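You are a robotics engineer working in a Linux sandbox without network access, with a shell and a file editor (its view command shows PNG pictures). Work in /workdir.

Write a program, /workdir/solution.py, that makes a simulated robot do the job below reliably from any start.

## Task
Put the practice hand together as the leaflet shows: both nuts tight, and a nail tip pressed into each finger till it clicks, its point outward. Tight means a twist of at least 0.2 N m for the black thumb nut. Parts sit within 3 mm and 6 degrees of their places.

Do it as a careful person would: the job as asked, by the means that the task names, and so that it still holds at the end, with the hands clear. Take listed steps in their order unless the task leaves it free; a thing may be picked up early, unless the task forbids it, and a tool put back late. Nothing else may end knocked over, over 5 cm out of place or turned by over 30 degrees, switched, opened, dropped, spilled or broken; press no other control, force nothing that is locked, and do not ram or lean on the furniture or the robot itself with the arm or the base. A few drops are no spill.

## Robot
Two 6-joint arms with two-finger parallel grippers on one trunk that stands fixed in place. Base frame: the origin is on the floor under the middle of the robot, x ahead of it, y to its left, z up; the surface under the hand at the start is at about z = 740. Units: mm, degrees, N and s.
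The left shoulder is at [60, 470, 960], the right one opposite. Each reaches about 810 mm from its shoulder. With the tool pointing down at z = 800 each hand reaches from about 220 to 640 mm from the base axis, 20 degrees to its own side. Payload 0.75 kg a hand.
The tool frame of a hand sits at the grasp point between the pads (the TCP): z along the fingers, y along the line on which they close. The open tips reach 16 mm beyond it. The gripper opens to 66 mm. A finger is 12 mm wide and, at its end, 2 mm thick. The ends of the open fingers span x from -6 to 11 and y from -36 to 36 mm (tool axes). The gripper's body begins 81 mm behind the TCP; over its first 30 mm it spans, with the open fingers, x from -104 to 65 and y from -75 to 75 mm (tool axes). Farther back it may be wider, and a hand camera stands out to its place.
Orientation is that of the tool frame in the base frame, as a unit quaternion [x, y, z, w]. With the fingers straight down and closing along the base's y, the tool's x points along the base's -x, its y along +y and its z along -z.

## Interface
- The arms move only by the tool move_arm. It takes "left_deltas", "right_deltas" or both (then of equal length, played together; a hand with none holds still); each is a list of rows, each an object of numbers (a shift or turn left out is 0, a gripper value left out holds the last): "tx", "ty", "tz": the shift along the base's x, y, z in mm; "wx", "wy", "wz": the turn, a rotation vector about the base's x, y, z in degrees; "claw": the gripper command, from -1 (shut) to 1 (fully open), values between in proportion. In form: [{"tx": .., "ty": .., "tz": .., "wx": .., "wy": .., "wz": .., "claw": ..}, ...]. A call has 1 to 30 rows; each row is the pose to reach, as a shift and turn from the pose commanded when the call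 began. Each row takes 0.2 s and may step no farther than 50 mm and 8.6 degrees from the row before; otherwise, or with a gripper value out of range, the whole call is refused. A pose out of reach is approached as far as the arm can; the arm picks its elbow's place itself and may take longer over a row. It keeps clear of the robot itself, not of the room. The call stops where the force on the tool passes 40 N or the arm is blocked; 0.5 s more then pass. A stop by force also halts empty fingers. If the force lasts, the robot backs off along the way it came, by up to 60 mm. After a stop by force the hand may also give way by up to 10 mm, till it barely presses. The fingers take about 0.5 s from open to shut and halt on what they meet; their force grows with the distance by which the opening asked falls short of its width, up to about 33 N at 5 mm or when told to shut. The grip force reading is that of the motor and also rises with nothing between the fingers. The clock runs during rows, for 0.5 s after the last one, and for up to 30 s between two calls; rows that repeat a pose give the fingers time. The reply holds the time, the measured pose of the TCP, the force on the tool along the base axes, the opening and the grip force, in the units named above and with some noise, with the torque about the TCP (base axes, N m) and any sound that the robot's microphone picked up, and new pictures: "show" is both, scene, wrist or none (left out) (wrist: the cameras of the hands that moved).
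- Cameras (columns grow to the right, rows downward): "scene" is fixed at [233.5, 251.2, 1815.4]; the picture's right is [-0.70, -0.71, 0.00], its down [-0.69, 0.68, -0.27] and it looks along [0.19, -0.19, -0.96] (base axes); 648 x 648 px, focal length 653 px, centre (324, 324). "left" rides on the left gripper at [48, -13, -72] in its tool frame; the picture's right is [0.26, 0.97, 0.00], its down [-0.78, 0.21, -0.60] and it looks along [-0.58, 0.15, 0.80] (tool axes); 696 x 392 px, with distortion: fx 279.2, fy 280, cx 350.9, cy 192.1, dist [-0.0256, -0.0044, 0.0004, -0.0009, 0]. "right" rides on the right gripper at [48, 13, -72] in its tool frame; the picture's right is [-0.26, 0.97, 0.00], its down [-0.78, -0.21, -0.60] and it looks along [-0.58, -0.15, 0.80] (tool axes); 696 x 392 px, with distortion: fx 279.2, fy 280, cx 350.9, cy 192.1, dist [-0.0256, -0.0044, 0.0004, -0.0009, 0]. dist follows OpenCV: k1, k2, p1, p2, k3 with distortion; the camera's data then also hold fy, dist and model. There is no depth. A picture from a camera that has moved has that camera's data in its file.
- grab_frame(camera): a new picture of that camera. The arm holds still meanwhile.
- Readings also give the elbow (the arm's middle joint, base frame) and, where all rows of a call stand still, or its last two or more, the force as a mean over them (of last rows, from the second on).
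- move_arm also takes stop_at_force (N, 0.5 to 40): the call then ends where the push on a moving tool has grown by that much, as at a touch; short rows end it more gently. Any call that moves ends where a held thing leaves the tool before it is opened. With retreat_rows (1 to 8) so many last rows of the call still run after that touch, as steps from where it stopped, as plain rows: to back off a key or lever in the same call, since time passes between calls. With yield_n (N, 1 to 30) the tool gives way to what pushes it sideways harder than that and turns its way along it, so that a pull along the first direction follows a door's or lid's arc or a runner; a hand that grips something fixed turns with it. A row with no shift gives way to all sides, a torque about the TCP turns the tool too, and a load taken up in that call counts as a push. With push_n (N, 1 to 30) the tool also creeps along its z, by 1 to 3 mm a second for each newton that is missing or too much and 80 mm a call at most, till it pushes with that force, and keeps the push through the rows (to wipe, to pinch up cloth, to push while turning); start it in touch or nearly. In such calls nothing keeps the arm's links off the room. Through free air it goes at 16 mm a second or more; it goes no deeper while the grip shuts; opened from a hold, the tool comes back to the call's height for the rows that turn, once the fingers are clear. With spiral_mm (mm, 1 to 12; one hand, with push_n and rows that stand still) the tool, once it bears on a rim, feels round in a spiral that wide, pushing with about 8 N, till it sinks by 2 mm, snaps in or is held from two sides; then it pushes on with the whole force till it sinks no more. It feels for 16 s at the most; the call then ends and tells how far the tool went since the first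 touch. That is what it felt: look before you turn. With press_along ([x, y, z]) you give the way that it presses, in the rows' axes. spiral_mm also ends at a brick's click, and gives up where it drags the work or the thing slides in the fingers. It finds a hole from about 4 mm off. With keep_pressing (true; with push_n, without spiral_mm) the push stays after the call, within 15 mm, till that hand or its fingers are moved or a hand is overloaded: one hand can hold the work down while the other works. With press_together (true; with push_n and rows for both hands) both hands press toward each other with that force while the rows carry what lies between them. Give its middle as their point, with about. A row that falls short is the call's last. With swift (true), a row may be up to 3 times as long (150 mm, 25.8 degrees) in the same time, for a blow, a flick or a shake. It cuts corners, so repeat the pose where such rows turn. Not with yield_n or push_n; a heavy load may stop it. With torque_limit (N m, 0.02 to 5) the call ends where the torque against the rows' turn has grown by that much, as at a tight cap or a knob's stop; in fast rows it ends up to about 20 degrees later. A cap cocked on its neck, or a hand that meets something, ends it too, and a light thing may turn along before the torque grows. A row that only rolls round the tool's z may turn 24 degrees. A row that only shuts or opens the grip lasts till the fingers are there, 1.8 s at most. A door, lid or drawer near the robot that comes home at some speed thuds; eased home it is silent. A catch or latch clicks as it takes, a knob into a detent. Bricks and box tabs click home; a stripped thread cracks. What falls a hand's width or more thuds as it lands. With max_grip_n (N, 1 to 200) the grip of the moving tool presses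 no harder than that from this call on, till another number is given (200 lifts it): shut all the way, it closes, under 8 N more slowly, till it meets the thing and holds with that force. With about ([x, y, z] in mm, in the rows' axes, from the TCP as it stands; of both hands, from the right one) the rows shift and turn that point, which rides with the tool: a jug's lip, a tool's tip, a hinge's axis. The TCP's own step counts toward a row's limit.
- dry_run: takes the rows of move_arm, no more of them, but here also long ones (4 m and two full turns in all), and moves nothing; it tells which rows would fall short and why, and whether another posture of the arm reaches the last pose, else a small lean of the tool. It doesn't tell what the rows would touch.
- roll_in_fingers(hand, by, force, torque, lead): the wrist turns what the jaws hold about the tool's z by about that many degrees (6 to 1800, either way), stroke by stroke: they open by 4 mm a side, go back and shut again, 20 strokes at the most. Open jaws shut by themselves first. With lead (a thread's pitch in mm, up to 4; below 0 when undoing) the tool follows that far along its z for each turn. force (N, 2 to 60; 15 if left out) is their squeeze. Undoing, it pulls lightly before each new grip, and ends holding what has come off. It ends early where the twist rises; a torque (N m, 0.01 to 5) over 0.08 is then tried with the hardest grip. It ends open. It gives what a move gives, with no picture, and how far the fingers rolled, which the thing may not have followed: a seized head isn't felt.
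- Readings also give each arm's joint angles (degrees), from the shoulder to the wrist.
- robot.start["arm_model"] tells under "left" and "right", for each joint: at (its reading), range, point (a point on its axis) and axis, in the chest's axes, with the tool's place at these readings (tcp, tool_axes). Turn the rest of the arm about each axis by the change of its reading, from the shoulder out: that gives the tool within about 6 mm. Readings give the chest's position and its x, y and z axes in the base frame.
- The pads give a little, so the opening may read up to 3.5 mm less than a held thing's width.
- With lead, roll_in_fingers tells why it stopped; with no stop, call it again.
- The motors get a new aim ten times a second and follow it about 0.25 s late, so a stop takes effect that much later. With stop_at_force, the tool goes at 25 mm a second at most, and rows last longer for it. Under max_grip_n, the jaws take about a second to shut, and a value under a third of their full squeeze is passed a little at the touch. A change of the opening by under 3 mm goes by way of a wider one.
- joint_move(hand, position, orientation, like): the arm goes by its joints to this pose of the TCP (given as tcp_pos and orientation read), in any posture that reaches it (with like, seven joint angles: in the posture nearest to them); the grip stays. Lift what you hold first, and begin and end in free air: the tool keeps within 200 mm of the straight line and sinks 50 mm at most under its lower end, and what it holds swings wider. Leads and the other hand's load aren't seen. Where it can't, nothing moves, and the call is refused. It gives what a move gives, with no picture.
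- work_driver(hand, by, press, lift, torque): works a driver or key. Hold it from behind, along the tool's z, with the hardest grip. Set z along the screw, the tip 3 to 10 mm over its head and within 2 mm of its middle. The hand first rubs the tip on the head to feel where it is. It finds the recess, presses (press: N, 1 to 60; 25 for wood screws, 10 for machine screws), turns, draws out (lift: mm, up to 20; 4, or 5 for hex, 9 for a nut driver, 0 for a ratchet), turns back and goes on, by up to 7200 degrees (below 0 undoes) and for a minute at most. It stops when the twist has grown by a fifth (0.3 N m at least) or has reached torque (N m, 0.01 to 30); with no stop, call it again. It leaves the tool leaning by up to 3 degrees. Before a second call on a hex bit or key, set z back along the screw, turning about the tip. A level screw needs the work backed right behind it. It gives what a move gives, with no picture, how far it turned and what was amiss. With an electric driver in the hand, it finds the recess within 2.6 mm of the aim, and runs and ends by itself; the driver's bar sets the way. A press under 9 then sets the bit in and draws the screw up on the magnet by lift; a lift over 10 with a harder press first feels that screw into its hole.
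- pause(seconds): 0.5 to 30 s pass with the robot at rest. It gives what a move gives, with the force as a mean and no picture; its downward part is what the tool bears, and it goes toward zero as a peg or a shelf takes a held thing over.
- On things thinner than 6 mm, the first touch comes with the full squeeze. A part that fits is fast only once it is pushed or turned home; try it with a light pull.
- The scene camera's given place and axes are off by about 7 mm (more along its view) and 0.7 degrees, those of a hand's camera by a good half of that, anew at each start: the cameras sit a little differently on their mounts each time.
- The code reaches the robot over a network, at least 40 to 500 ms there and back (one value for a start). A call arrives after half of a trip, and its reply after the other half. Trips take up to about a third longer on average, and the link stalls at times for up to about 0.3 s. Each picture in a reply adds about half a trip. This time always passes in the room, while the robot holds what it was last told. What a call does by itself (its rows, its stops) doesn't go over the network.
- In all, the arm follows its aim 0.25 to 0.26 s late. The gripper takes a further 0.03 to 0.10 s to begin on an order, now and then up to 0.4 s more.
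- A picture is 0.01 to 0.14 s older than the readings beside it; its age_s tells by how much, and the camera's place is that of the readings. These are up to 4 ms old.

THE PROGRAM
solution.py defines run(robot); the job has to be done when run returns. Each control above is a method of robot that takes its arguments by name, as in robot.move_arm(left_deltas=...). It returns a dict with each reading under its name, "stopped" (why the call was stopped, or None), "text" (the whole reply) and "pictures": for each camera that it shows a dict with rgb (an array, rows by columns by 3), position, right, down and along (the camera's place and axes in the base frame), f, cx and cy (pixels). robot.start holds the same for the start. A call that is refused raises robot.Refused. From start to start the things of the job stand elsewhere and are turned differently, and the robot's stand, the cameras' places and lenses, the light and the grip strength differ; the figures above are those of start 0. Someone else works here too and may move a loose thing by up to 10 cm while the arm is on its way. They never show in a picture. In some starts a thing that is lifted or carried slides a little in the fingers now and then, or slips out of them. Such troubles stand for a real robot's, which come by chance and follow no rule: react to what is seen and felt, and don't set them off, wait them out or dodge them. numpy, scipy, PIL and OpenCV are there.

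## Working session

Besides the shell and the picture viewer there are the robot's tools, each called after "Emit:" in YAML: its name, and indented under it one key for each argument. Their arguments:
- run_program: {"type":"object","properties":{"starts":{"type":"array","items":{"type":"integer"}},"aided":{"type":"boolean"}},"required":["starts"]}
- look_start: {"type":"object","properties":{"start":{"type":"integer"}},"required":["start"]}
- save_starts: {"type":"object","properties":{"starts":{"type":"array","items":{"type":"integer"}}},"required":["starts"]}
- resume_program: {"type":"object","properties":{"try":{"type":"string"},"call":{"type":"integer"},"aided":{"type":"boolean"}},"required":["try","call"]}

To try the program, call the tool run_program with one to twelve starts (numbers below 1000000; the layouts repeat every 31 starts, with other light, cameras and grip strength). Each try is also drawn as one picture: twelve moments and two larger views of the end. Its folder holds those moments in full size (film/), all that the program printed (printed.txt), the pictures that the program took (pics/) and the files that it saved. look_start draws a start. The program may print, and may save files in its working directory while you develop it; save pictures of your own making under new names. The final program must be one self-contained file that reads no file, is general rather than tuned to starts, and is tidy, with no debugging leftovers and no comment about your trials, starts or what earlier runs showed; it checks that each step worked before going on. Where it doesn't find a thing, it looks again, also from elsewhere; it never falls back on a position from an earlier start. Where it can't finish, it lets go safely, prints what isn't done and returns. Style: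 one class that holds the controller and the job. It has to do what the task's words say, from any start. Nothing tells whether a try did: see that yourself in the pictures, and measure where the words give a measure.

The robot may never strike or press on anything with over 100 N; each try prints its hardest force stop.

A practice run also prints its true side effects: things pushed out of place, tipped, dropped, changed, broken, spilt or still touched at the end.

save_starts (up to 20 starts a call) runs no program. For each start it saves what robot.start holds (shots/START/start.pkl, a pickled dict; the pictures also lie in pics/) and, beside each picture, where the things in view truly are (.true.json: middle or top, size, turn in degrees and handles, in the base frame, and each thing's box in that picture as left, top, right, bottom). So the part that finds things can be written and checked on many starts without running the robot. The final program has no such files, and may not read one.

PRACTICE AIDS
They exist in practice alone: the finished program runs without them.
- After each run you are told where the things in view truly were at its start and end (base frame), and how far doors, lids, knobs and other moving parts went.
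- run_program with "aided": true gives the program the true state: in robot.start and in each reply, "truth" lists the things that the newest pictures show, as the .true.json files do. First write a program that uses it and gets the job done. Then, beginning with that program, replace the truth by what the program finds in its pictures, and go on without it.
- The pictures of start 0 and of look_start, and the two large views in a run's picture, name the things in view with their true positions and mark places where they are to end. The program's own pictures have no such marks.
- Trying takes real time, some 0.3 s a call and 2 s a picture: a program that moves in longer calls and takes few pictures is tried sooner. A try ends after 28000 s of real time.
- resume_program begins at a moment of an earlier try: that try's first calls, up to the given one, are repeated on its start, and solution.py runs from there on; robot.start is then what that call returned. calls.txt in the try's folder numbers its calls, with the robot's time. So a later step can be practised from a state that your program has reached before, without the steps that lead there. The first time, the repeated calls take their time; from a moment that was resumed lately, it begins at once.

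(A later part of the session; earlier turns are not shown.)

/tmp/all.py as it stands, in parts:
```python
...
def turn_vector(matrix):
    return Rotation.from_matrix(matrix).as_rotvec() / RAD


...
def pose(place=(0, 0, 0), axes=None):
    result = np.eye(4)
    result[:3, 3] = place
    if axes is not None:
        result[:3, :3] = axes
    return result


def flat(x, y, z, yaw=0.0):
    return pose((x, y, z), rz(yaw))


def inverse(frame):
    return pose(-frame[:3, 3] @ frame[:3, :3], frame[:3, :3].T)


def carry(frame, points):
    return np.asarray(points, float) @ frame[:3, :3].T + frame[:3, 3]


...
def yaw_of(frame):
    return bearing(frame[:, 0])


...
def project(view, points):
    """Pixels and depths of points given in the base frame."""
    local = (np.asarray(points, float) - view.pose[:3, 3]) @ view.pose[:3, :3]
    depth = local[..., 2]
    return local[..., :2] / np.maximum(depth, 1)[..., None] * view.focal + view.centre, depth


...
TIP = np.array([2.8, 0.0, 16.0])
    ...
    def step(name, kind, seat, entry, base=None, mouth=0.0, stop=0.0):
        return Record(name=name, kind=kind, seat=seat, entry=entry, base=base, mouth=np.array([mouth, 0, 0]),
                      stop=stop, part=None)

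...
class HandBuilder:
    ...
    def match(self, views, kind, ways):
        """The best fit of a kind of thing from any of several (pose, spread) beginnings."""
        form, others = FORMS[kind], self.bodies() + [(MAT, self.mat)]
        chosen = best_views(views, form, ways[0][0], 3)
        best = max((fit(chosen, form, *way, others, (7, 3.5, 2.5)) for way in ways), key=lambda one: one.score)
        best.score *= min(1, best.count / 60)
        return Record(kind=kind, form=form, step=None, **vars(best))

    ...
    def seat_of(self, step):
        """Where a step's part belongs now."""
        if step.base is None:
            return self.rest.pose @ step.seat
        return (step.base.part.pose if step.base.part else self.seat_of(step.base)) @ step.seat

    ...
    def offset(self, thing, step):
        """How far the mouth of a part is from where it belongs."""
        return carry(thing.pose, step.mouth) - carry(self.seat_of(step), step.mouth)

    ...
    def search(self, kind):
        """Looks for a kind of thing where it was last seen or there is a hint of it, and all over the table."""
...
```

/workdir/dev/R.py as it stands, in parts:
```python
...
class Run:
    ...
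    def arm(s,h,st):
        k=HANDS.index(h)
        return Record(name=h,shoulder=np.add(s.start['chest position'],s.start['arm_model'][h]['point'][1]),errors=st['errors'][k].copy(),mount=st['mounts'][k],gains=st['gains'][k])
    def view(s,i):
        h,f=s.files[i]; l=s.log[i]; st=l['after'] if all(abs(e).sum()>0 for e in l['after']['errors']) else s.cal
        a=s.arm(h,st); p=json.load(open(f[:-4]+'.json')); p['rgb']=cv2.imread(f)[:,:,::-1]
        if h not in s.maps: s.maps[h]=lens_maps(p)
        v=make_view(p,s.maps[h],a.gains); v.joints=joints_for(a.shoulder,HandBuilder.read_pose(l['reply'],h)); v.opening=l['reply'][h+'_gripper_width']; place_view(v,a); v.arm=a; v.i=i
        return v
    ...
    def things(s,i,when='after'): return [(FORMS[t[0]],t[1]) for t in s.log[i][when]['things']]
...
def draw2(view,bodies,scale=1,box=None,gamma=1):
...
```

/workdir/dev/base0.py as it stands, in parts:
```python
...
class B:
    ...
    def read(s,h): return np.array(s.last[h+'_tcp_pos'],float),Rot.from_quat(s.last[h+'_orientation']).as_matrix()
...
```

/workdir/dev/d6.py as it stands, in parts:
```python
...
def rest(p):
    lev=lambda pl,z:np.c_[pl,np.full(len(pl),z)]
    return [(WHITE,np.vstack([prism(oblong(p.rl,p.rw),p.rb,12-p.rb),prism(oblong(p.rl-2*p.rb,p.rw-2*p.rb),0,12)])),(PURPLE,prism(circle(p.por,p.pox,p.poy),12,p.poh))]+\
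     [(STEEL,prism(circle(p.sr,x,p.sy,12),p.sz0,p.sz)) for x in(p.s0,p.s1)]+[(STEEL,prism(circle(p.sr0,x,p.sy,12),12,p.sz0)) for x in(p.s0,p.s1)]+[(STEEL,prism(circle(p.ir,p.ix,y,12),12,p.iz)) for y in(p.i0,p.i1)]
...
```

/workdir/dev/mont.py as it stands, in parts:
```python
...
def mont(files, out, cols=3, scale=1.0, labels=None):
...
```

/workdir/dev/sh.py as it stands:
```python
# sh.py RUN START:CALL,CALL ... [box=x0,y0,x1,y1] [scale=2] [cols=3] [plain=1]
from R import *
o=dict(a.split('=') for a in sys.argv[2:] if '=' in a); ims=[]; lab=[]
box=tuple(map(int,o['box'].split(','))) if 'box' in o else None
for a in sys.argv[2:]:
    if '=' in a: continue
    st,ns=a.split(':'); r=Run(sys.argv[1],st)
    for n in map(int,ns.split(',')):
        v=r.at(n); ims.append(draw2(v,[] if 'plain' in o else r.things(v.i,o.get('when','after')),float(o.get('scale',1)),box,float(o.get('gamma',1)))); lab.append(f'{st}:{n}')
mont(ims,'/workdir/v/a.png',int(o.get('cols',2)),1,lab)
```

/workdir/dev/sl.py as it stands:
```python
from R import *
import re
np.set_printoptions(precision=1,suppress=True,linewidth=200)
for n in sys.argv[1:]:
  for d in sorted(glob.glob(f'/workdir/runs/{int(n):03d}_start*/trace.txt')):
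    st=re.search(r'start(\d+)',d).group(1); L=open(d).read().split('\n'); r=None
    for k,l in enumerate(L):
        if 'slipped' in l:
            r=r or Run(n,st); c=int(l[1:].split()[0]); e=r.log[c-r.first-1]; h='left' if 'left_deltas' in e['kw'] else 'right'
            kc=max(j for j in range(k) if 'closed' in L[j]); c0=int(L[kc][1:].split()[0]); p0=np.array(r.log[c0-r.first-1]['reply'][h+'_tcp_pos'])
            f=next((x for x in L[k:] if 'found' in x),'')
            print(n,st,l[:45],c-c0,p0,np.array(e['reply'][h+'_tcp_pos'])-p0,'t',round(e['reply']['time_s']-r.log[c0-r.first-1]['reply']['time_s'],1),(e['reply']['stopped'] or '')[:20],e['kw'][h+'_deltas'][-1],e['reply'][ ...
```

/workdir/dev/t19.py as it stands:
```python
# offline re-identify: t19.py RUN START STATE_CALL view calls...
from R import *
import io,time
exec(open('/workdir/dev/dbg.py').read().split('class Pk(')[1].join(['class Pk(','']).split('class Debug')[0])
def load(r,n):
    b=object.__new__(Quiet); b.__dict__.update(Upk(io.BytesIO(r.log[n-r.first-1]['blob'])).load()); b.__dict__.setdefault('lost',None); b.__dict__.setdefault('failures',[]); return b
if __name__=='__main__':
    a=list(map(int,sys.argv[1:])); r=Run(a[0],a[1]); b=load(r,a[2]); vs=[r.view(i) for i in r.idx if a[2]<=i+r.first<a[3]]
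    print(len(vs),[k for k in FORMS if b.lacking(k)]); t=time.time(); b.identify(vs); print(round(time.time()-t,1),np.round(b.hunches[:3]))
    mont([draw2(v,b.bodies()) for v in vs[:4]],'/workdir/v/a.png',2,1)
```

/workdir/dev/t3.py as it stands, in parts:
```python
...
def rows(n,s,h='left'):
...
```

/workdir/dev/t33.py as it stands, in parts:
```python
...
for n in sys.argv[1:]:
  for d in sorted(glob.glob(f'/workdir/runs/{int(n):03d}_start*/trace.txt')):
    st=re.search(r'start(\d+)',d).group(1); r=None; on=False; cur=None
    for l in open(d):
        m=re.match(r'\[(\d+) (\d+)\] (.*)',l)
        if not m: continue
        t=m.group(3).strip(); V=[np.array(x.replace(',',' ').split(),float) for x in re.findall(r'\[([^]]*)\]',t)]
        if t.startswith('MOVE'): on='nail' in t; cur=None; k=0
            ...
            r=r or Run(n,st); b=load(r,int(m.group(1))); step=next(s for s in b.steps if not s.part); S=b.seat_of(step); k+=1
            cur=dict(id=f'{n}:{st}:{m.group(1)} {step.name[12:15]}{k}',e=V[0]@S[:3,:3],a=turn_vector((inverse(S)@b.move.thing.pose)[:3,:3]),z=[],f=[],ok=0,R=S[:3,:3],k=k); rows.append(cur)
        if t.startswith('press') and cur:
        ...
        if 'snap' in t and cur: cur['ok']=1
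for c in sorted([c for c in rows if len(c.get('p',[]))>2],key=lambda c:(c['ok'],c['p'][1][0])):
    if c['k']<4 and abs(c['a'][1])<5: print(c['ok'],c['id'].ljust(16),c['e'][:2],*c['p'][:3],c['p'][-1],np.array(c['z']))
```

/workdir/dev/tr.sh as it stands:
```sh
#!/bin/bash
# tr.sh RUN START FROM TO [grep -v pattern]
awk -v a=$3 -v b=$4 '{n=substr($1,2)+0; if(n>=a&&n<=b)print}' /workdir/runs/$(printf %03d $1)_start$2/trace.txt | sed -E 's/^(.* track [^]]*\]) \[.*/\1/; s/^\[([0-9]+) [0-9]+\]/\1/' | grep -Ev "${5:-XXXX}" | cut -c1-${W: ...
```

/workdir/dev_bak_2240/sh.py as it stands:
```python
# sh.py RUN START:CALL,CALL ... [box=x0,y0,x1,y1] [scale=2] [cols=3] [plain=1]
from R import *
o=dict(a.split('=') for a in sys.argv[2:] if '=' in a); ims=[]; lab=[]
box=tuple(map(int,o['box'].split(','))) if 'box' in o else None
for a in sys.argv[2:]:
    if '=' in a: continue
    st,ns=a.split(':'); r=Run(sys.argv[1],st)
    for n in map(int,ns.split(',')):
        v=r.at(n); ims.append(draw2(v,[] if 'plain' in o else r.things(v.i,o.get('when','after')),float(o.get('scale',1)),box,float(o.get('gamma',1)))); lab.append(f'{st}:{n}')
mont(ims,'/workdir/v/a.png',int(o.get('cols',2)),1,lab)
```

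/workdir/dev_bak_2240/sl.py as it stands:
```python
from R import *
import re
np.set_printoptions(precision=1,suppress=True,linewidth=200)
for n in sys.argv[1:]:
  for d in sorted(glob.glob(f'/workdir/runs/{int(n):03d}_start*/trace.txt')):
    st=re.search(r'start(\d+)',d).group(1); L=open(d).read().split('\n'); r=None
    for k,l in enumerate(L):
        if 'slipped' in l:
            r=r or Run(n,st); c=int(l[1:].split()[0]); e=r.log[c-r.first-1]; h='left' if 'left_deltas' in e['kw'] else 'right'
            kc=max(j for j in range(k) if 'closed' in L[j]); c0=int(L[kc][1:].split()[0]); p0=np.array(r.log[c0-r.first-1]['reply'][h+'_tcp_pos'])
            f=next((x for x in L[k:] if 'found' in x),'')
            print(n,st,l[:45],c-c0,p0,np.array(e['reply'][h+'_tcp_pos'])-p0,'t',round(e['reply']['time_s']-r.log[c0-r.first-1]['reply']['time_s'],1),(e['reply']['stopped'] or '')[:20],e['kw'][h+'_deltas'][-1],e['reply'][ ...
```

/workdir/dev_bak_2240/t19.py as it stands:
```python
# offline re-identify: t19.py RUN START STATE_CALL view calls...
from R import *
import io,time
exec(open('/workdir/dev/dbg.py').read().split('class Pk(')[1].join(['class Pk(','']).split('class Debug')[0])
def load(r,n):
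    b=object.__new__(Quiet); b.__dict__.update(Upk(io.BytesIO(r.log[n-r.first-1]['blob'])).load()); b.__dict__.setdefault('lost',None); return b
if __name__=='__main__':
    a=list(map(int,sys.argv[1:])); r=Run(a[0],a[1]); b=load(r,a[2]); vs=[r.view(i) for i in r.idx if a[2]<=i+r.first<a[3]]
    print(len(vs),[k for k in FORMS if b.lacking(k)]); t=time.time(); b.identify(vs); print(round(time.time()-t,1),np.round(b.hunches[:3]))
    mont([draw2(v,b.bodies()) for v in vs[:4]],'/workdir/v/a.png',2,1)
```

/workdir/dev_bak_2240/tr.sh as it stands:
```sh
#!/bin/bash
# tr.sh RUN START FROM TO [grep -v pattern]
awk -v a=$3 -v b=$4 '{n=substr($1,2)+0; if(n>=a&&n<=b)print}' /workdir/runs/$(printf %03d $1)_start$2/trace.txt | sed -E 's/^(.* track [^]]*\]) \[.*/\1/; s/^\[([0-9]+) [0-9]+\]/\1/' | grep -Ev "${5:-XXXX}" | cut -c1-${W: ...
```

```bash
cd /workdir/dev; python3 t33.py 29 2>&1 | tr -s ' ' | cut -c1-150 | grep "^0"; python3 t33.py 29 | grep -c "^1"; python3 sl.py 29 | cut -c1-170
```

```text
0 29:35:715 thu1 [-0.8 -1.1] [1.4 1.5] [-0.3 0.5] [0.3 1.3] [0.8 1.5] [5.1 4.7 4.6 4.4 4.3]
0 29:55:966 mid1 [0. 0.4] [ 1.8 -1.5] [0. 0.2] [ 0.9 -0.2] [0.6 0.2] [3.6 3.2 0.8 0.7 0.7 0.6]
0 29:61:790 lit2 [-0.6 -0.9] [-0.3 -0.6] [ 0.1 -0.4] [ 0.4 -0.2] [ 0.3 -0. ] [4.8 3.7 3.5 3.4 3.3]
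0 29:35:752 ind1 [-0.5 0.5] [1.1 0.1] [0.1 0.3] [0.4 0.9] [0.7 1.4] [ 2.9 2.8 2.3 0.3 0.1 -0.2]
0 29:65:783 lit2 [-0.8 0.4] [ 0.1 -0.5] [ 0.2 -0.6] [ 0.3 -0.6] [ 0. -0.8] [4.8 4.5 4.4 4.1 3.7]
0 29:53:842 lit2 [-0.9 -0.4] [-0.1 -0.2] [ 0.2 -0.8] [0.1 0.2] [-0.4 1.1] [3.5 2.9 2.4 2.2 2. ]
0 29:61:804 lit3 [ 0.6 -0.2] [0.4 0.2] [0.3 0.3] [0.5 0.1] [ 1.5 -0.8] [4. 3.8 3.7 3.6 3.6]
0 29:53:677 thu3 [0.3 0.2] [-0.4 -0.1] [0.3 0.3] [0.5 0.8] [0.7 1.3] [4.8 4.7 4.5 4.2 4.2]
0 29:53:651 thu1 [-0.7 -0.7] [0.7 0.4] [0.4 0.7] [0.7 1.3] [1. 1.1] [5. 4.8 4.6 4.6 4.4]
0 29:61:777 lit1 [-0.6 1. ] [ 0.6 -0.7] [ 0.4 -0.5] [ 0.5 -0.4] [ 0.4 -0.5] [3.7 3.5 3.2 3.2 2.9]
0 29:53:829 lit1 [ 0.6 -0.4] [0.7 0.5] [0.4 0.2] [0.3 0.9] [-0. 1.2] [3.2 3. 2.7 2.5 2.2]
0 29:53:664 thu2 [-1.3 -1.6] [ 0.1 -1.1] [ 0.5 -0.8] [ 0.5 -0.3] [0.8 0.9] [4.9 4.9 4.7 4.6 4.5]
0 29:53:855 lit3 [-0.6 0.8] [ 0.9 -0.2] [0.5 0.4] [0.5 0.5] [1. 0.3] [3.2 3. 2.5 2.3 2.2]
0 29:65:723 rin1 [0.2 0. ] [ 0.4 -0.7] [ 0.5 -0.3] [ 0.8 -0.4] [0.5 0.3] [5.1 5. 4.7 4.6 4.7]
0 29:55:698 mid1 [-0.9 0.7] [0.6 0.1] [ 0.6 -0. ] [0.1 0. ] [-0.2 0.5] [5.3 4.1 2. 1.1 0.9 0.8]
0 29:65:769 lit1 [-0.3 0.4] [ 0.5 -0.1] [ 0.6 -0.3] [ 0.8 -0.2] [ 0.8 -0.1] [5. 4.5 4.1 3.9 3.7]
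0 29:55:720 mid2 [-1.1 0.5] [ 2.4 -1.6] [ 0.8 -0.7] [0.1 0. ] [-0.6 -0.2] [ 3.7 3.3 3.2 3.2 0.2 -0.1]
0 29:65:796 lit3 [-0.1 0.6] [ 1.1 -0.4] [ 1. -0.] [ 1.8 -0.9] [ 1. -0.5] [4.7 4.4 4.3 4. 3.8]
0 29:55:741 mid3 [0.2 0.9] [ 2.6 -0.7] [1.2 0.4] [0.7 0.7] [-0.3 0.5] [3.9 3.6 3.5 3.2 1.6 0. ]
0 29:42:761 lit1 [-0.7 -0.1] [ 2.7 -0.8] [ 2.2 -0.6] [ 0.9 -0.7] [ 0.6 -2.3] [ 0.8 0.1 -0.2 -0.5 -0.8 -1.1]
49
29 35 [216 394] TROUBLE the bolster slipped out of  2 [370.8 368.5 769.7] [  0.2 -15.   96.6] t 4.6 stopped in row 10 (l 30 0.0  bolster 0.97 [362.2 369.9 746.6 62.3 0.]
29 35 [767 1296] TROUBLE the nail slipped out of th 23 [ 418.  -254.8  775.1] [-58.4 270.4  59.6] t 35.1 stopped in row 10 (r 10 0.0  nail 0.86 [331. 68.3 805.6 15.6 142.
29 42 [672 1268] TROUBLE the nail slipped out of th 2 [ 417.8 -181.   774.1] [-35.1 155.6  62.1] t 5.4 stopped in row 13 (r 14 0.0  nail 0.99 [360.3 -86.9 752.6 54.8 28.5
29 51 [424 786] TROUBLE the dome slipped out of the 1 [450.8 359.1 765.2] [ 0.4  0.2 21.2] t 2.9 stopped in row 6 (le 6 0.0  dome 0.97 [470.7 380.7 746.3 40.1 0.5]
29 56 [228 462] TROUBLE the palm slipped out of the 6 [378.5 498.  768.1] [  -9.4 -357.8  112.6] t 13.0 stopped in row 5 (le 6 0.0  palm 0.85 [359.3 156. 758. -127. 0.1]
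29 59 [69 167] TROUBLE the palm slipped out of the  2 [560.6 153.4 775.4] [-24.6 187.9  45.9] t 5.1 stopped in row 13 (l 28 0.0  palm 0.93 [539.7 344.4 759.3 -119. 10.9]
```

```bash
cd /workdir/dev; cat > t34.py <<'EOF'
from t19 import *
ims=[];lab=[]
for a in sys.argv[1:]:
    n,st,c=a.split(':'); r=Run(n,st); i=max(i for i in r.idx if i+r.first<int(c)); v=r.view(i); b=load(r,int(c)); step=next(s for s in b.steps if not s.part); S=b.seat_of(step); p=project(v,S[:3,3])[0]
    ims.append(draw2(v,r.things(v.i),2.6,(240,0,180,300),1.6)); lab.append(a)
mont(ims,'/workdir/v/a.png',4,1,lab)
EOF
python3 t34.py 29:65:769 29:65:796 29:53:829 29:61:777 29:55:698 29:53:651 29:35:752 29:55:741; W=150 bash tr.sh 29 65 750 800 'approach|press' | head -30
```

```text
751 MOVE nail of the little finger 1.1 right [0.8 0. 0.5] [16. -0. 179.] [442.3 9.2 797.2 -83.2 0.3] 
753 track nail 0.99 84 [0.73 0.32 -0.5 -0.1 0.5 -0.12]
761 closed 12.6 23.9 [-0.29 -0.06 0.53 -0.07 0.18 0.54]
764 track nail 0.88 72 [-0.17 0.46 0.05 0.46 0.26 -0.12]
764 track rest 1.0 41 [-0.09 0.03 -0.13 -0. 0.02 0.01]
764 track short finger 0.86 133 [0.17 -0.22 -0.2 0.06 -0.11 0.1]
769 enter [0.39 0.38 6.52] [-4. -4.9 0.9]
777 track nail 0.92 73 [-0.04 0.2 0.03 -0.44 0.61 0.85]
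777 track rest 0.99 49 [-0.2 0.1 -0.06 -0.01 0.03 -0.04]
777 track short finger 0.84 144 [-0.16 -0.65 -0.24 -0.02 -0.05 -0.3]
783 enter [0.28 0.83 6.45] [-3.7 -4.9 1.8]
791 track nail 0.93 71 [-0.02 0.24 -0.1 -1.47 0.38 0.39]
791 track rest 1.0 51 [-0.09 0.11 -0.03 -0.03 0.03 0.02]
791 track short finger 0.85 139 [-0.24 -0.08 -0.15 0.05 -0.04 -0.49]
796 enter [0.64 0.21 5.84] [-2.7 -2.2 4.]
```

View /workdir/v/a.png

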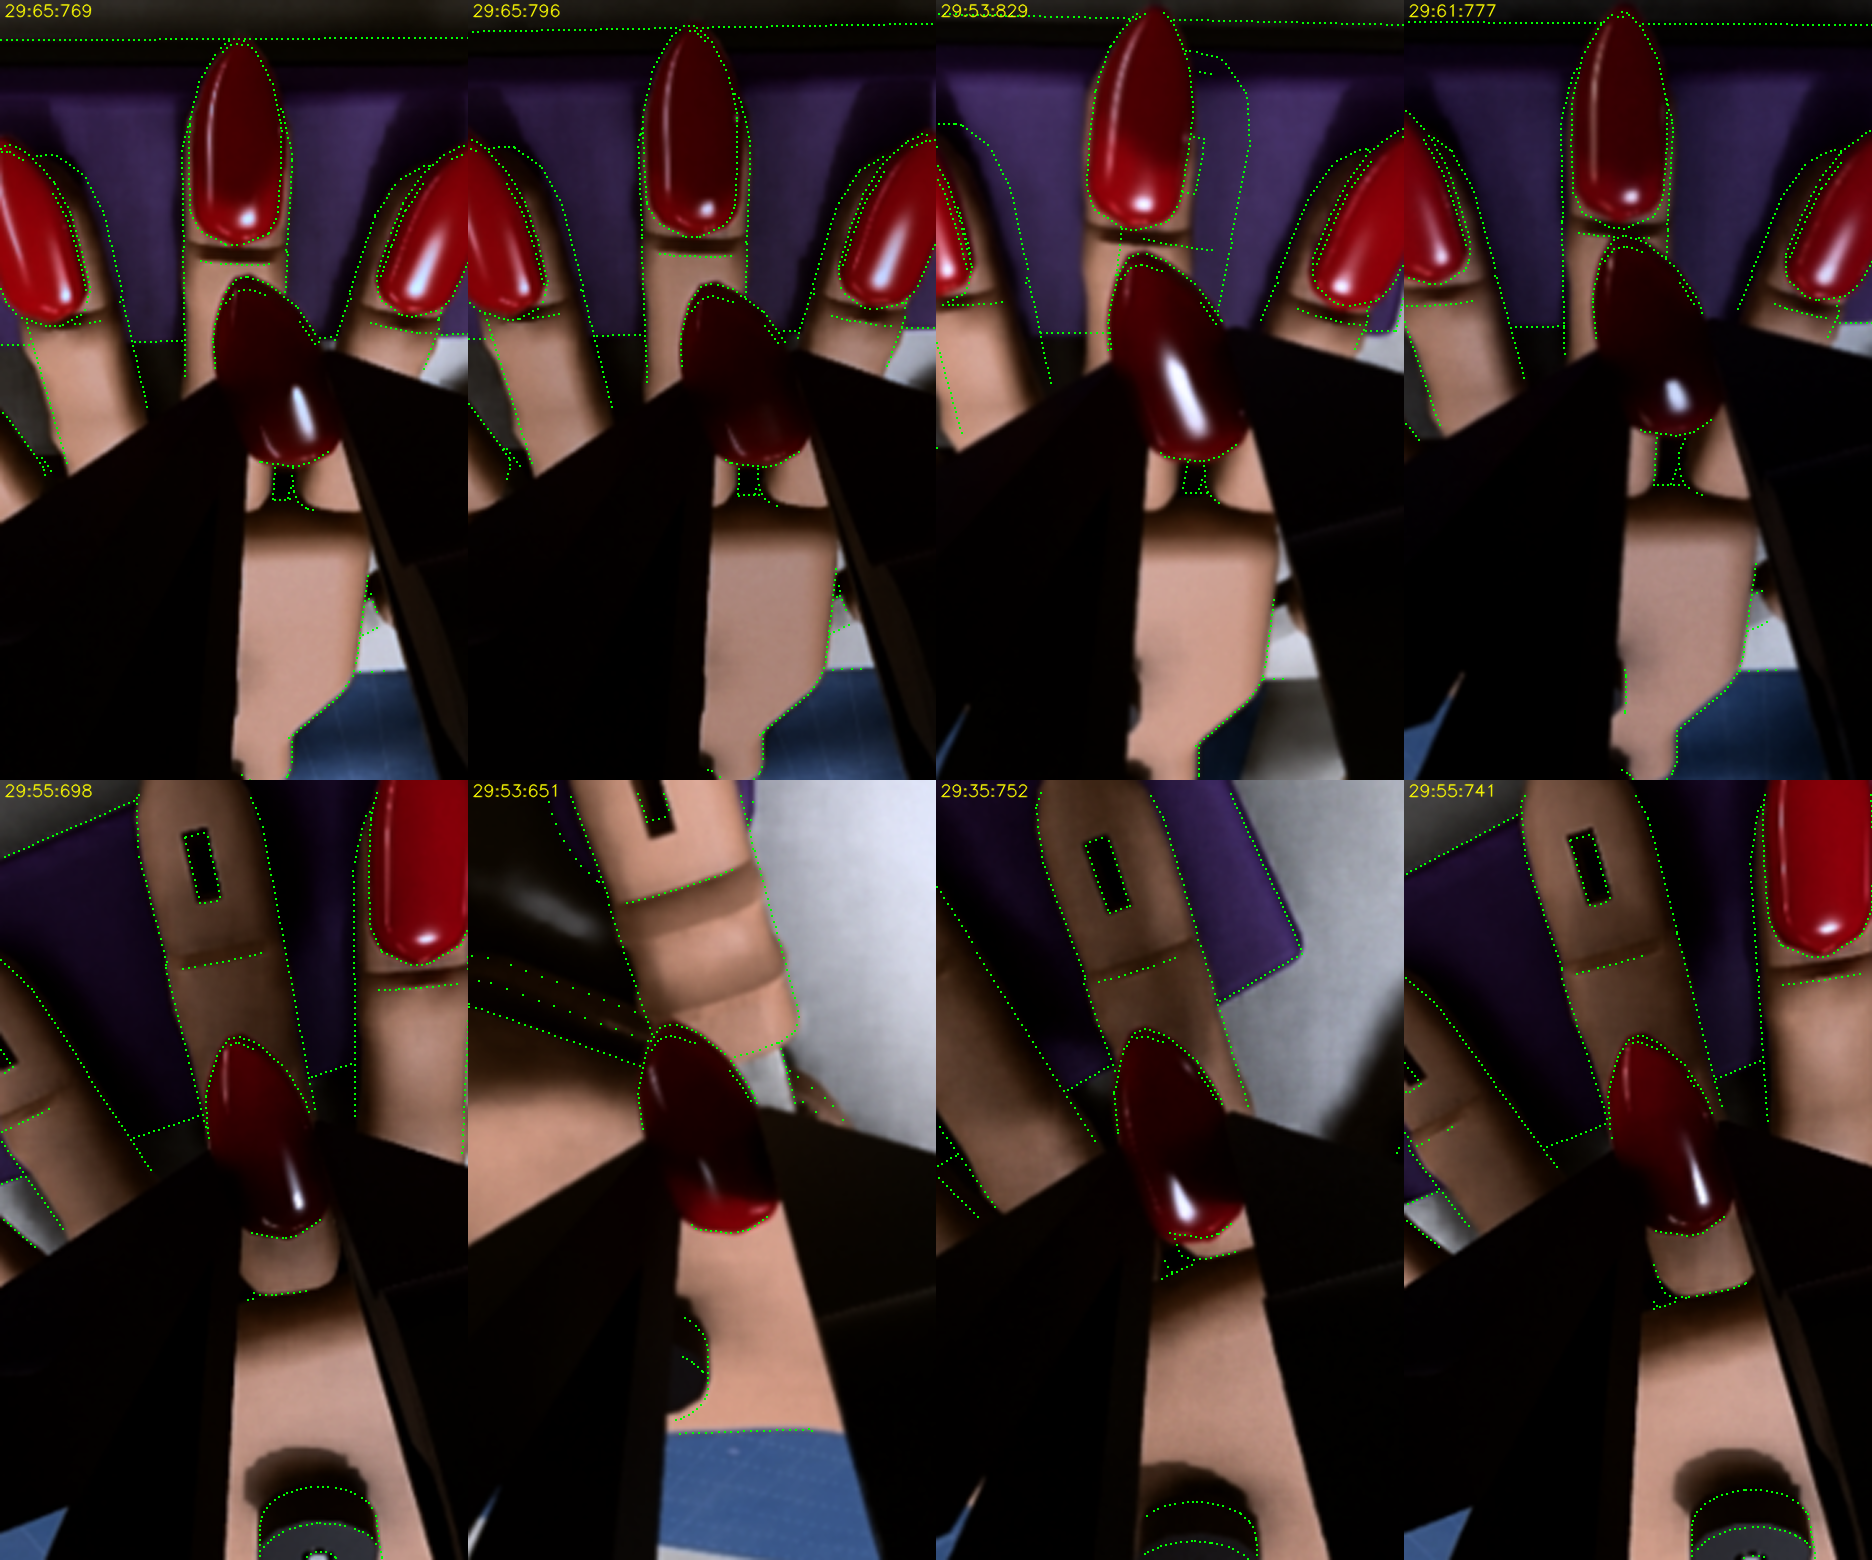

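```bash
cd /workdir/dev; cat > t36.py <<'EOF'
# nail in-hand estimates at first try + outcome
from t19 import *
import re
np.set_printoptions(precision=1,suppress=True,linewidth=200)
for n in sys.argv[1:]:
  for d in sorted(glob.glob(f'/workdir/runs/{int(n):03d}_start*/trace.txt')):
    st=re.search(r'start(\d+)',d).group(1); r=None; on=False; cur=None; rows=[]
    for l in open(d):
        m=re.match(r'\[(\d+) (\d+)\] (.*)',l)
        if not m: continue
        t=m.group(3).strip(); V=[np.array(x.replace(',',' ').split(),float) for x in re.findall(r'\[([^]]*)\]',t)]
        if t.startswith('MOVE'): on='nail' in t; cur=None; k=0
        if not on: continue
        if t.startswith('enter'):
            k+=1; cur=None
            if k>1: continue
            r=r or Run(n,st); b=load(r,int(m.group(1))); step=next(s for s in b.steps if not s.part); S=b.seat_of(step); mv=b.move
            slip=mv.grip@mv.thing.local
            cur=dict(id=f'{st}:{m.group(1)} {step.name[12:15]}',s=np.r_[slip[:3,3],turn_vector(slip[:3,:3])],w=mv.arm.width,lean=round(np.degrees(np.arcsin(mv.grip[0,2]))),z=[],ok=0,R=S[:3,:3],fz=(inverse(b.rest.pose)@S)[2,3],ft=turn_vector((inverse(flat(0,0,0,yaw_of(S)))@S)[:3,:3])[:2]); rows.append(cur)
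        if t.startswith('press') and cur: cur['z'].append(V[1]@cur['R'])
        if 'snap' in t and cur: cur['ok']=1
    for c in rows[:5]:
        if len(c['z'])>1: print(c['ok'],c['id'],c['lean'],c['w'],c['s'],c['fz'].round(1),c['ft'],c['z'][1],c['z'][-1][:2] if c['ok'] else '')
EOF
python3 t36.py 29 | tr -s ' ' | sed 's/\[ /[/g; s/ \]/]/g'
```

```text
0 35:715 thu -10 12.7 [1. -0.1 -0.3 -0.4 0.1 -0.5] 50.5 [-0.3 0.6] [-0.3 0.5 4.7] 
0 35:752 ind 0 12.1 [-0.2 0.2 0.1 0.4 0.6 1.2] 50.7 [0.1 0.2] [0.1 0.3 2.8] 
1 35:794 ind 0 12.7 [0.1 -0. 0.2 0.3 -0.7 0.5] 50.6 [0.1 0.3] [0.4 0.4 4.6] [-0.1 0.]
1 35:819 mid 0 12.6 [1.3 -0.1 0.1 0.3 -0.4 -0.2] 50.9 [0. 0.] [0.8 0.1 4.7] [0.6 -0.1]
1 35:843 rin 0 12.7 [-0.5 0.1 -0.3 0. 1.4 0.8] 50.0 [0.3 1.2] [-0. -0.5 3.1] [0. -0.9]
1 40:634 thu -10 12.6 [0.3 0.1 0.2 0.5 -1.2 0.8] 50.6 [-0.7 -0.9] [0.5 0.1 4.5] [0.1 1.2]
1 40:661 ind 0 12.8 [0.4 -0.1 -0.8 0.3 -1.4 0.7] 50.5 [0.3 0.1] [0.7 -0.1 4.8] [0.6 0.1]
1 40:684 mid 0 12.6 [-0.6 -0.1 -0.3 -0.2 -0.3 0.2] 49.6 [-0. 1.1] [0.7 0. 5.2] [0.6 -0.3]
1 40:722 rin 0 12.8 [0.7 -0.2 -0.6 0.2 -1.1 1.5] 51.1 [-0.1 0.2] [0.3 -0.2 4.1] [0.1 -0.9]
1 40:751 lit -10 12.6 [0.1 -0.1 0.6 -0.3 0.5 0.1] 49.9 [0.9 1.3] [-0. -0.3 5.3] [-0.4 -1.2]
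1 42:599 thu -18 12.8 [0.4 -0.1 -1.6 0.5 -0.1 -1.3] 50.4 [0.2 0.9] [0.1 0.6 3.3] [0.2 1.4]
1 42:621 ind 0 12.6 [0.3 -0.2 -0.8 0.2 0.3 -0.2] 51.3 [0.5 0.1] [0.6 -0.3 4.1] [0.3 -0.2]
1 42:648 mid 0 12.8 [1.6 -0.2 0.3 0.3 -0.3 0.3] 50.8 [-0.2 0.7] [0.6 0.1 4.6] [0.8 0.2]
1 42:699 rin 0 12.4 [0.7 -0.2 0.1 0.1 1.1 0.2] 51.0 [1. 0.1] [0.3 0.1 4.9] [0.1 -0.2]
0 42:761 lit 0 12.6 [-3.2 0.5 -3.9 -0.3 -13.9 0.3] 50.1 [-0.2 0.] [2.2 -0.6 0.1] 
1 50:779 thu -18 12.4 [1.4 -0. -0.3 0.1 -0.5 -0.1] 50.9 [-0.6 -0.2] [0.4 -0. 3.1] [0.4 -0.2]
1 50:804 ind 0 12.6 [0.6 -0. -0.8 0.2 -0.3 0.2] 50.9 [0.5 1.] [1.1 0.4 4.3] [0.2 0.1]
1 50:829 mid -10 12.8 [0.6 -0.1 -0.5 -0. -0.5 0.1] 49.8 [0.3 1.4] [0.1 0.1 5.2] [1.3 -0.]
1 50:860 rin -10 12.6 [1. -0.1 -0.1 0.2 -0.6 -0.3] 51.5 [0.2 -0.4] [-0.2 0.3 3.4] [0.4 -0.3]
1 50:891 lit -31 12.6 [0.3 0.1 0.1 -0.7 -1.8 1.] 50.6 [-0.5 0.7] [0.1 0. 4.3] [-0.7 -0.3]
1 51:697 thu -10 12.7 [-0.9 0. -0. -0.4 0. 0.4] 50.7 [-0.7 -0.3] [0.3 0. 4.8] [0.2 0.1]
1 51:724 ind 0 12.7 [-0.1 0. -0.4 0.1 -1.3 0.3] 51.0 [0.3 0.2] [0.5 0.4 5.1] [0.3 0.1]
1 51:750 mid 0 12.7 [0.1 0. -0.2 -0. -1.1 0.1] 50.5 [-0. -0.3] [0.6 -0.2 5.3] [0.9 -0.2]
1 51:775 rin 0 12.7 [-0.9 0.1 -0.3 0. 0.7 0.4] 50.3 [0.3 0.8] [0. -0.4 4.2] [0.1 -0.2]
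1 51:806 lit 0 12.7 [-0.5 -0. -0.1 0.1 -2.5 0.7] 50.8 [0.2 0.3] [0.3 -0.3 3.1] [0.4 -0.7]
1 52:620 thu 0 12.7 [0. -0.1 -0.3 -0.3 -1.6 0.] 50.7 [-0.9 -0.6] [0.6 0.6 2.8] [0.7 0.8]
1 52:653 ind 0 12.5 [0.6 0.2 0.3 1. 1.3 0.9] 50.2 [0.4 -0.2] [1.5 -0.9 4.2] [-0.3 -0.5]
1 52:676 mid 0 12.7 [1.5 0.1 0.2 0.1 -0.3 0.8] 50.0 [1.3 0.1] [0.2 -0.2 4.3] [0.7 -0.5]
1 52:698 rin 0 13.0 [0.3 -0. -0.7 -0.1 -0.9 0.2] 50.7 [0.2 0.5] [0.3 -0.5 4.3] [0.2 -0.8]
1 52:739 lit 0 12.7 [0.2 -0.1 -0.8 1. -1.9 1.1] 49.9 [1. -0.] [0.2 -1. 3.8] [0.4 -1.]
0 53:651 thu -10 12.7 [-0. -0.1 -0.1 0. 0.3 0.4] 50.9 [0.2 1.1] [0.4 0.7 4.8] 
1 53:751 ind 0 12.7 [0.5 -0. 0.4 0.1 -1.8 0.6] 51.4 [-0.2 0.3] [0.4 -0.4 3.5] [0.5 -0.7]
1 53:773 mid 0 12.7 [-0.3 -0.1 0.2 0.4 0.7 0.5] 51.2 [0.4 1.] [0.3 0.2 3.5] [0.6 -0.2]
1 53:800 rin 0 12.7 [0.8 -0. 0.1 0.6 1.4 -0.5] 50.2 [0.4 1.4] [-0.3 0.1 4.5] [0.3 0.3]
0 53:829 lit -10 12.7 [-1.2 0.1 0. 0.1 1.5 0.4] 51.6 [-0.1 -0.3] [0.4 0.2 3.] 
1 55:644 thu -10 12.8 [-0.5 0. 0.3 0.2 1.3 -0.1] 50.6 [-1.1 0.1] [-0. -0.2 3.6] [-0.2 -0.2]
1 55:670 ind 0 12.7 [-0.1 -0.1 -0.6 0.1 0.3 0.] 50.6 [0.1 0.4] [0.6 -0.1 4.3] [0.4 0.]
0 55:698 mid 0 12.8 [0.5 0.1 1.1 0.5 1.8 -0.] 50.7 [-0.1 -0.3] [0.6 -0. 4.1] 
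0 55:966 mid 0 12.4 [-0.7 0.1 0.7 0.7 0.1 1.6] 50.7 [0.5 -0.1] [0. 0.2 3.2] 
1 55:1014 mid 0 12.8 [1. -0.1 0.1 0. 0.1 -0.3] 50.6 [0.5 -0.1] [0.9 0.1 5.8] [0.2 -0.1]
1 59:921 thu -10 12.4 [-0.5 -0.3 0. -0.3 -1.8 -0.4] 51.1 [-0.5 -0.8] [-0.3 0.3 3.2] [0.6 0.5]
1 59:944 ind 0 12.8 [-0.9 0.1 -0.5 -0.2 -0.6 0.9] 51.3 [0.5 0.2] [0.4 0.1 3.7] [0.1 -0.1]
1 59:968 mid 0 12.8 [-0.4 -0. -0.4 -0.1 -0.5 0.4] 50.6 [0.2 0.1] [0.3 -0.2 4.3] [0.5 -0.1]
1 59:992 rin 0 12.8 [0.1 -0.2 -0.7 -0.1 -1.7 0.1] 51.4 [-0.2 -0.] [0.5 -0.1 4.1] [-0. -0.3]
1 59:1042 lit -10 12.8 [-0.1 0.2 -0.7 0. 0.6 0.9] 50.7 [-0.2 -0.1] [-0.4 -0.5 3.2] [-0.4 -0.9]
1 61:679 thu -10 12.6 [1.2 -0.1 0. 0.2 0.4 -0.2] 50.5 [-0.3 0.7] [-0.3 0.9 4.1] [-0. 1.3]
1 61:702 ind 0 12.4 [0.9 -0.2 0.4 -0.1 0.1 0.6] 50.7 [0.1 0.4] [0.6 -0.2 4.9] [0.3 -0.7]
1 61:725 mid 0 12.8 [-0.1 -0. 0.5 0.2 1.1 -0.1] 50.1 [-0.2 1.2] [-0.1 -0.7 4.2] [0.3 -0.6]
1 61:752 rin -10 12.8 [0.3 -0.2 -0.7 0. 0.6 -0.2] 51.1 [-0.4 0.3] [0.5 -0.2 4.1] [0.7 -0.5]
0 61:777 lit -10 12.8 [0.2 -0. -0.3 0.4 1.6 0.1] 50.9 [-0.2 0.1] [0.4 -0.5 3.5] 
1 65:652 thu -10 13.0 [-0.2 -0.1 0. -0.1 -0.6 0.2] 50.5 [-0.2 0.7] [-0. 0.2 3.1] [0.2 0.5]
1 65:676 ind 0 13.0 [-1. 0. 0.2 0.5 0.6 0.5] 50.8 [0.1 0.4] [1.5 -0.2 4.3] [-0.5 -0.2]
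1 65:700 mid 0 13.0 [-0. -0.1 -0.4 0.2 0.8 0.4] 49.9 [0. 1.] [0.4 0.6 4.9] [0.5 0.5]
0 65:723 rin 0 13.0 [-1.4 0. 0. 0.2 1.1 -0.6] 49.6 [-0.1 1.5] [0.5 -0.3 5.] 
0 65:769 lit -10 12.6 [-0.1 -0.1 0.6 -0.1 0.3 0.4] 51.0 [-0.2 -0.] [0.6 -0.3 4.5] 
```

```bash
cd /workdir/dev; cat > t37.py <<'EOF'
from t19 import *
import re
np.set_printoptions(precision=2,suppress=True,linewidth=200)
rows=[]
for n in sys.argv[1:]:
  for d in sorted(glob.glob(f'/workdir/runs/{int(n):03d}_start*/trace.txt')):
    st=re.search(r'start(\d+)',d).group(1); r=None; on=False; cur=None
    for l in open(d):
        m=re.match(r'\[(\d+) (\d+)\] (.*)',l)
        if not m: continue
        t=m.group(3).strip()
        if t.startswith('MOVE'): on='nail' in t; k=0
        if not on: continue
        if t.startswith('closed'):
            r=r or Run(n,st); b=load(r,int(m.group(1))); z0=carry(b.move.arm.tool,TIP)[2]; h=b.move.thing.pose[2,3]
        if t.startswith('press 7') and not k:
            k=1; b=load(r,int(m.group(1))); step=next(s for s in b.steps if not s.part); mv=b.move
            if abs(h-758)<2: rows.append([int(st),b.offset(mv.thing,step)[2],carry(mv.arm.tool,TIP)[2]-z0+12-51.2,h-758,b.seat_of(step)[2,3]-746-51.2,mv.thing.pose[2,3]-carry(mv.arm.tool,TIP)[2]-(h-z0)])
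A=np.array(rows); print(len(A),A[:,1:].mean(0),A[:,1:].std(0)); print(np.corrcoef(A[:,1:].T))
X=np.c_[A[:,3:],np.ones(len(A))]; c=np.linalg.lstsq(X,A[:,2],rcond=None)[0]; print(c,(A[:,2]-X@c).std())
for s in np.unique(A[:,0]): print(int(s),A[A[:,0]==s,2].round(1),A[A[:,0]==s,1].round(1))
EOF
python3 t37.py 29
```

```text
53 [ 4.17  3.71 -0.48 -0.89  0.06] [0.73 0.87 0.2  0.53 0.27]
[[ 1.    0.65  0.22 -0.33 -0.19]
 [ 0.65  1.   -0.07  0.42 -0.58]
 [ 0.22 -0.07  1.   -0.1  -0.11]
 [-0.33  0.42 -0.1   1.   -0.22]
 [-0.19 -0.58 -0.11 -0.22  1.  ]]
[-0.42  0.49 -1.69  4.04] 0.6518548355590758
35 [4.8 2.3 4.4 4.4 1.7] [4.7 2.8 4.6 4.7 3.1]
40 [4.2 4.7 3.6 4.9 4.1] [4.5 4.7 5.2 4.1 5.3]
42 [2.9 4.7 4.3 4.6] [3.3 4.1 4.6 4.9]
50 [3.  4.7 4.5 4.1 3.6] [3.1 4.2 5.2 3.4 4.3]
51 [3.9 5.1 4.7 3.  2.7] [4.8 5.1 5.3 4.2 3.1]
52 [2.7 2.8 2.9 3.9 2.7] [2.8 4.2 4.3 4.3 3.8]
53 [4.9 3.5 2.8 2.9 2.9] [4.8 3.5 3.5 4.5 3. ]
55 [2.7 3.5 2.7 2.2 4.8] [3.6 4.3 4.1 3.2 5.8]
59 [4.2 4.4 3.9 4.9] [3.2 3.7 4.3 4.1]
61 [3.8 4.5 2.3 3.9 3.2] [4.1 4.9 4.2 4.1 3.5]
65 [2.7 3.9 4.  3.5 4.5] [3.1 4.3 4.9 5.  4.5]
```

```bash
cd /workdir/dev; python3 - <<'EOF'
s=open('t33.py').read()
s=s[:s.index('for c in sorted')]+'''for i,c in enumerate(rows):
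    if len(c.get('p',[]))>2 and (c['k']>1 or not c['ok']): print(c['ok'],c['id'][3:],int(c['a'][1]),*c['p'][:2],c['p'][-1],np.array(c['z'])[[0,1,-1]])
'''
open('t38.py','w').write(s)
EOF
python3 t38.py 29 | tr -s ' ' | sed 's/\[ /[/g; s/ \]/]/g' | grep -v " 42:"
```

```text
0 35:715 thu1 0 [1.4 1.5] [-0.3 0.5] [0.8 1.5] [5.1 4.7 4.3]
1 35:729 thu2 0 [0.6 0.4] [0.2 0.4] [0.4 0.6] [5.1 4.5 1.]
0 35:752 ind1 0 [1.1 0.1] [0.1 0.3] [0.7 1.4] [2.9 2.8 -0.2]
0 53:651 thu1 0 [0.7 0.4] [0.4 0.7] [1. 1.1] [5. 4.8 4.4]
0 53:664 thu2 0 [0.1 -1.1] [0.5 -0.8] [0.8 0.9] [4.9 4.9 4.5]
0 53:677 thu3 0 [-0.4 -0.1] [0.3 0.3] [0.7 1.3] [4.8 4.7 4.2]
0 53:690 thu4 0 [-1.1 -0.2] [-0.3 0.] [-0.3 0.3] [5.5 5. 4.5]
0 53:703 thu5 0 [0.2 0.1] [0.1 0.1] [1.2 0.2] [5. 4.7 4.5]
1 53:724 thu6 0 [-1.2 0.9] [-1.3 1.] [-1.6 1.] [5.2 4.9 1.]
0 53:829 lit1 0 [0.7 0.5] [0.4 0.2] [-0. 1.2] [3.2 3. 2.2]
0 53:842 lit2 0 [-0.1 -0.2] [0.2 -0.8] [-0.4 1.1] [3.5 2.9 2.]
0 53:855 lit3 0 [0.9 -0.2] [0.5 0.4] [1. 0.3] [3.2 3. 2.2]
0 53:870 lit4 0 [0.1 0.9] [0. 1.] [0.3 0.1] [3.6 3.5 2.9]
0 53:883 lit5 0 [-1.1 0.2] [-0. -0.8] [-0.1 -0.2] [4.2 4.1 3.4]
0 53:904 lit6 0 [0.8 0.9] [0.6 0.8] [0.3 1.2] [4.4 4.2 3.2]
1 53:918 lit7 0 [-1.2 0.4] [-1.3 0.3] [-1.4 0.8] [5.5 3.4 -0.6]
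0 55:698 mid1 0 [0.6 0.1] [0.6 -0.] [-0.2 0.5] [5.3 4.1 0.8]
0 55:720 mid2 0 [2.4 -1.6] [0.8 -0.7] [-0.6 -0.2] [3.7 3.3 -0.1]
0 55:741 mid3 0 [2.6 -0.7] [1.2 0.4] [-0.3 0.5] [3.9 3.6 0.]
0 55:763 mid4 0 [-0.6 0.2] [-0.6 0.1] [-1.3 0.5] [4.6 3.5 0.4]
0 55:784 mid5 0 [1. -0.8] [0.8 -0.3] [0.1 0.2] [3.5 2.9 0.1]
0 55:808 mid6 0 [1. 0.7] [0.7 0.7] [-0.8 1.2] [3.5 3.1 0.]
0 55:830 mid7 0 [-0.1 -0.4] [-0.1 -0.6] [-1.4 -0.1] [4.7 3.1 -0.2]
0 55:854 mid8 0 [1.5 -0.8] [1.1 -0.6] [-0.9 0.2] [3.6 3.2 -0.]
0 55:875 mid9 0 [0.3 -0.1] [-0.4 0.6] [-1.5 0.5] [3.2 2.6 -0.3]
0 55:897 mid10 0 [-0.2 -2.] [-0.5 -1.8] [-1.3 -0.5] [3.4 3.1 -0.4]
0 55:918 mid11 0 [2.1 0.2] [1.2 0.8] [-1.2 0.4] [3.5 3. -0.2]
0 55:966 mid1 0 [1.8 -1.5] [0. 0.2] [0.6 0.2] [3.6 3.2 0.6]
0 61:777 lit1 0 [0.6 -0.7] [0.4 -0.5] [0.4 -0.5] [3.7 3.5 2.9]
0 61:790 lit2 0 [-0.3 -0.6] [0.1 -0.4] [0.3 -0.] [4.8 3.7 3.3]
0 61:804 lit3 0 [0.4 0.2] [0.3 0.3] [1.5 -0.8] [4. 3.8 3.6]
1 61:819 lit4 0 [-0.9 -0.9] [-1.1 -0.5] [-0.9 -0.4] [2.5 2.2 -1.]
0 65:723 rin1 0 [0.4 -0.7] [0.5 -0.3] [0.5 0.3] [5.1 5. 4.7]
1 65:736 rin2 0 [0.1 -1.1] [-0. -0.7] [0. -1.2] [5.2 4.8 0.2]
0 65:769 lit1 0 [0.5 -0.1] [0.6 -0.3] [0.8 -0.1] [5. 4.5 3.7]
0 65:783 lit2 0 [0.1 -0.5] [0.2 -0.6] [0. -0.8] [4.8 4.5 3.7]
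0 65:796 lit3 0 [1.1 -0.4] [1. -0.] [1. -0.5] [4.7 4.4 3.8]
0 65:809 lit4 0 [0.7 -1.2] [-0.6 0.9] [0.3 0.2] [4.7 4.8 4.]
0 65:822 lit5 0 [1.6 -2.] [0. -0.7] [0.5 -0.3] [4.5 4.3 4.]
0 65:843 lit6 0 [2.1 -0.2] [0.3 1.6] [1.8 1.2] [3.8 3.4 2.2]
0 65:857 lit7 0 [0.5 -0.8] [-0.9 0.2] [-0.6 0.2] [3.4 3. 0.3]
0 65:878 lit8 0 [1.6 -1.2] [0.9 -1.] [0.2 -0.] [3. 2.7 0.7]
0 65:900 lit9 0 [-0.2 1.2] [0.1 0.7] [-0.2 0.9] [5.2 4.9 4.3]
0 65:914 lit10 0 [-1.3 -0.3] [-0.7 -0.6] [-0.8 -0.5] [5.1 4.5 3.6]
0 65:935 lit11 0 [1.7 0.2] [1.9 0.1] [1.7 -0.2] [4.9 4.4 3.9]
0 65:950 lit12 0 [-1.5 0.8] [-1.2 0.8] [-1.2 0.7] [4.9 4.5 3.9]
```

```bash
cd /workdir/dev; W=130 bash tr.sh 29 55 698 740 'approach|track rest' | head -30;  W=130 bash tr.sh 29 65 956 990 'approach|track rest' | head -22; python3 sh.py 29 55:693,707,715,729,736,750 box=270,60,130,150 scale=3 cols=6 gamma=1.8 2>&1 | tail -1
```

```text
698 enter [0.83 0.84 6.73] [-1.7 -1.5 2.1]
699 press 3 [0. 0. 0.] -> [0.04 -0.55 5.32] [-0.4 0.3 2.8] 12.8
700 press 7 [0.04 -0.55 5.32] -> [-0.08 -0.56 4.11] [-0.8 -0.5 6.1] 12.8
701 press 12 [-0.08 -0.56 4.11] -> [0.03 -0.14 2.04] [0.4 2.8 9.1] 12.8
702 press 16 [0.03 -0.14 2.04] -> [0.12 -0.06 1.14] [0. -0.8 11.3] 12.8
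703 press 20 [0.12 -0.06 1.14] -> [0.24 0.07 0.86] [-1.5 -1.6 14.9] 12.8
704 press 24 [0.24 0.07 0.86] -> [0.49 0.12 0.76] [-1.9 -2.6 19.5] 12.8
707 track nail 0.98 63 [0.25 0.01 0.05 -0.12 0.57 -0.13]
709 level 4 [-0.73 -1.76 -1.03 -0.24 0.05 0.03] 12.8
710 level 7 [-1.11 -2.35 -2.14 -0.29 0.11 0.02] 12.8
711 level 9 [-1.11 -2.26 -2.22 -0.19 -0.05 -0.08] 12.8
714 track nail 0.97 65 [0.19 -0.43 0.29 1.95 -0.15 0.58]
714 track long finger 0.86 122 [0.09 -0.58 0.03 0.01 -0. -0.04]
720 enter [0.63 1.09 6.52] [-1.6 -2.6 1.8]
721 press 3 [-0.31 0.29 0.] -> [-1.83 -2.17 3.66] [-3.3 -3.9 2.9] 12.8
722 press 7 [-1.52 -2.46 3.66] -> [-0.74 -0.66 3.3] [-0.4 -1.3 8.6] 12.8
723 press 12 [-0.43 -0.95 3.3] -> [0.04 -0.08 3.21] [-2.3 -1.6 9.8] 12.8
724 press 16 [0.34 -0.37 3.21] -> [0.12 -0.11 3.19] [1.1 2.4 12.] 12.8
725 press 20 [0.42 -0.39 3.19] -> [-0.23 0.59 0.2] [0. 0. 11.2] 12.8
726 press 24 [0.07 0.3 0.2] -> [-0.14 0.58 -0.1] [-0.8 -0.2 17.7] 12.8
729 track nail 0.97 64 [-0.13 -0.18 0.25 0.93 -0.35 0.01]
731 level 4 [-2.97 -3.74 -2.28 -0.25 0.27 0.24] 12.8
732 level 7 [-2.85 -3.86 -2.38 -0.12 0.22 0.17] 12.8
733 level 9 [-2.76 -3.87 -2.37 -0.08 0.07 0.1] 12.8
736 track nail 0.98 65 [0.13 -0.41 0.24 2.12 -0.18 0.89]
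736 track long finger 0.88 113 [0.41 0.03 -0.11 0. -0.06 0.16]
956 TROUBLE the nail of the little finger does not go on
958 track nail 0.91 62 [0.02 -0.01 0.11 0.31 -0.19 -0.09]
964 track nail 0.97 82 [0.39 -2.25 -0.92 -0.13 0.19 0.5]
964 MOVE nail of the little finger 2.0 right [0.8 0. 0.5] [16. -0. 179.] [441.7 8.7 796. -84.2 0.1] 
966 track nail 1.0 74 [0.31 0.38 -0.36 -0.06 -0.05 0.03]
973 closed 13.0 23.7 [0.4 -1.14 0.21 -0.16 -0.01 0.16]
976 track nail 0.92 75 [-0.02 0.31 0.33 1.17 0.18 0.24]
976 track short finger 0.85 150 [0.55 -0.22 -0.03 -0.02 -0.02 1.08]
982 enter [0.16 0.14 6.2] [-6. -7.3 1.5]
983 press 3 [0. 0. 0.] -> [-0.27 0.45 5.29] [0.4 0.3 3.3] 13.0
984 press 7 [-0.27 0.45 5.29] -> [-0.31 0.46 4.79] [-0.3 -1.3 7.1] 13.0
985 press 12 [-0.31 0.46 4.79] -> [-0.02 0.35 4.49] [1.6 1.4 9.8] 13.0
986 press 16 [-0.02 0.35 4.49] -> [-0.02 0.25 4.3] [-4.2 -5.2 12.1] 13.0
987 press 20 [-0.02 0.25 4.3] -> [-0.49 0.6 1.96] [0.3 2.4 11.3] 13.0
988 TEXT heard: snap
988 press 24 [-0.49 0.6 1.96] -> [-0.73 0.55 -0.94] [-1.2 0.2 15.3] 13.0
988 seated [-0.73 0.55 -0.94]
988 askew -1.1
```

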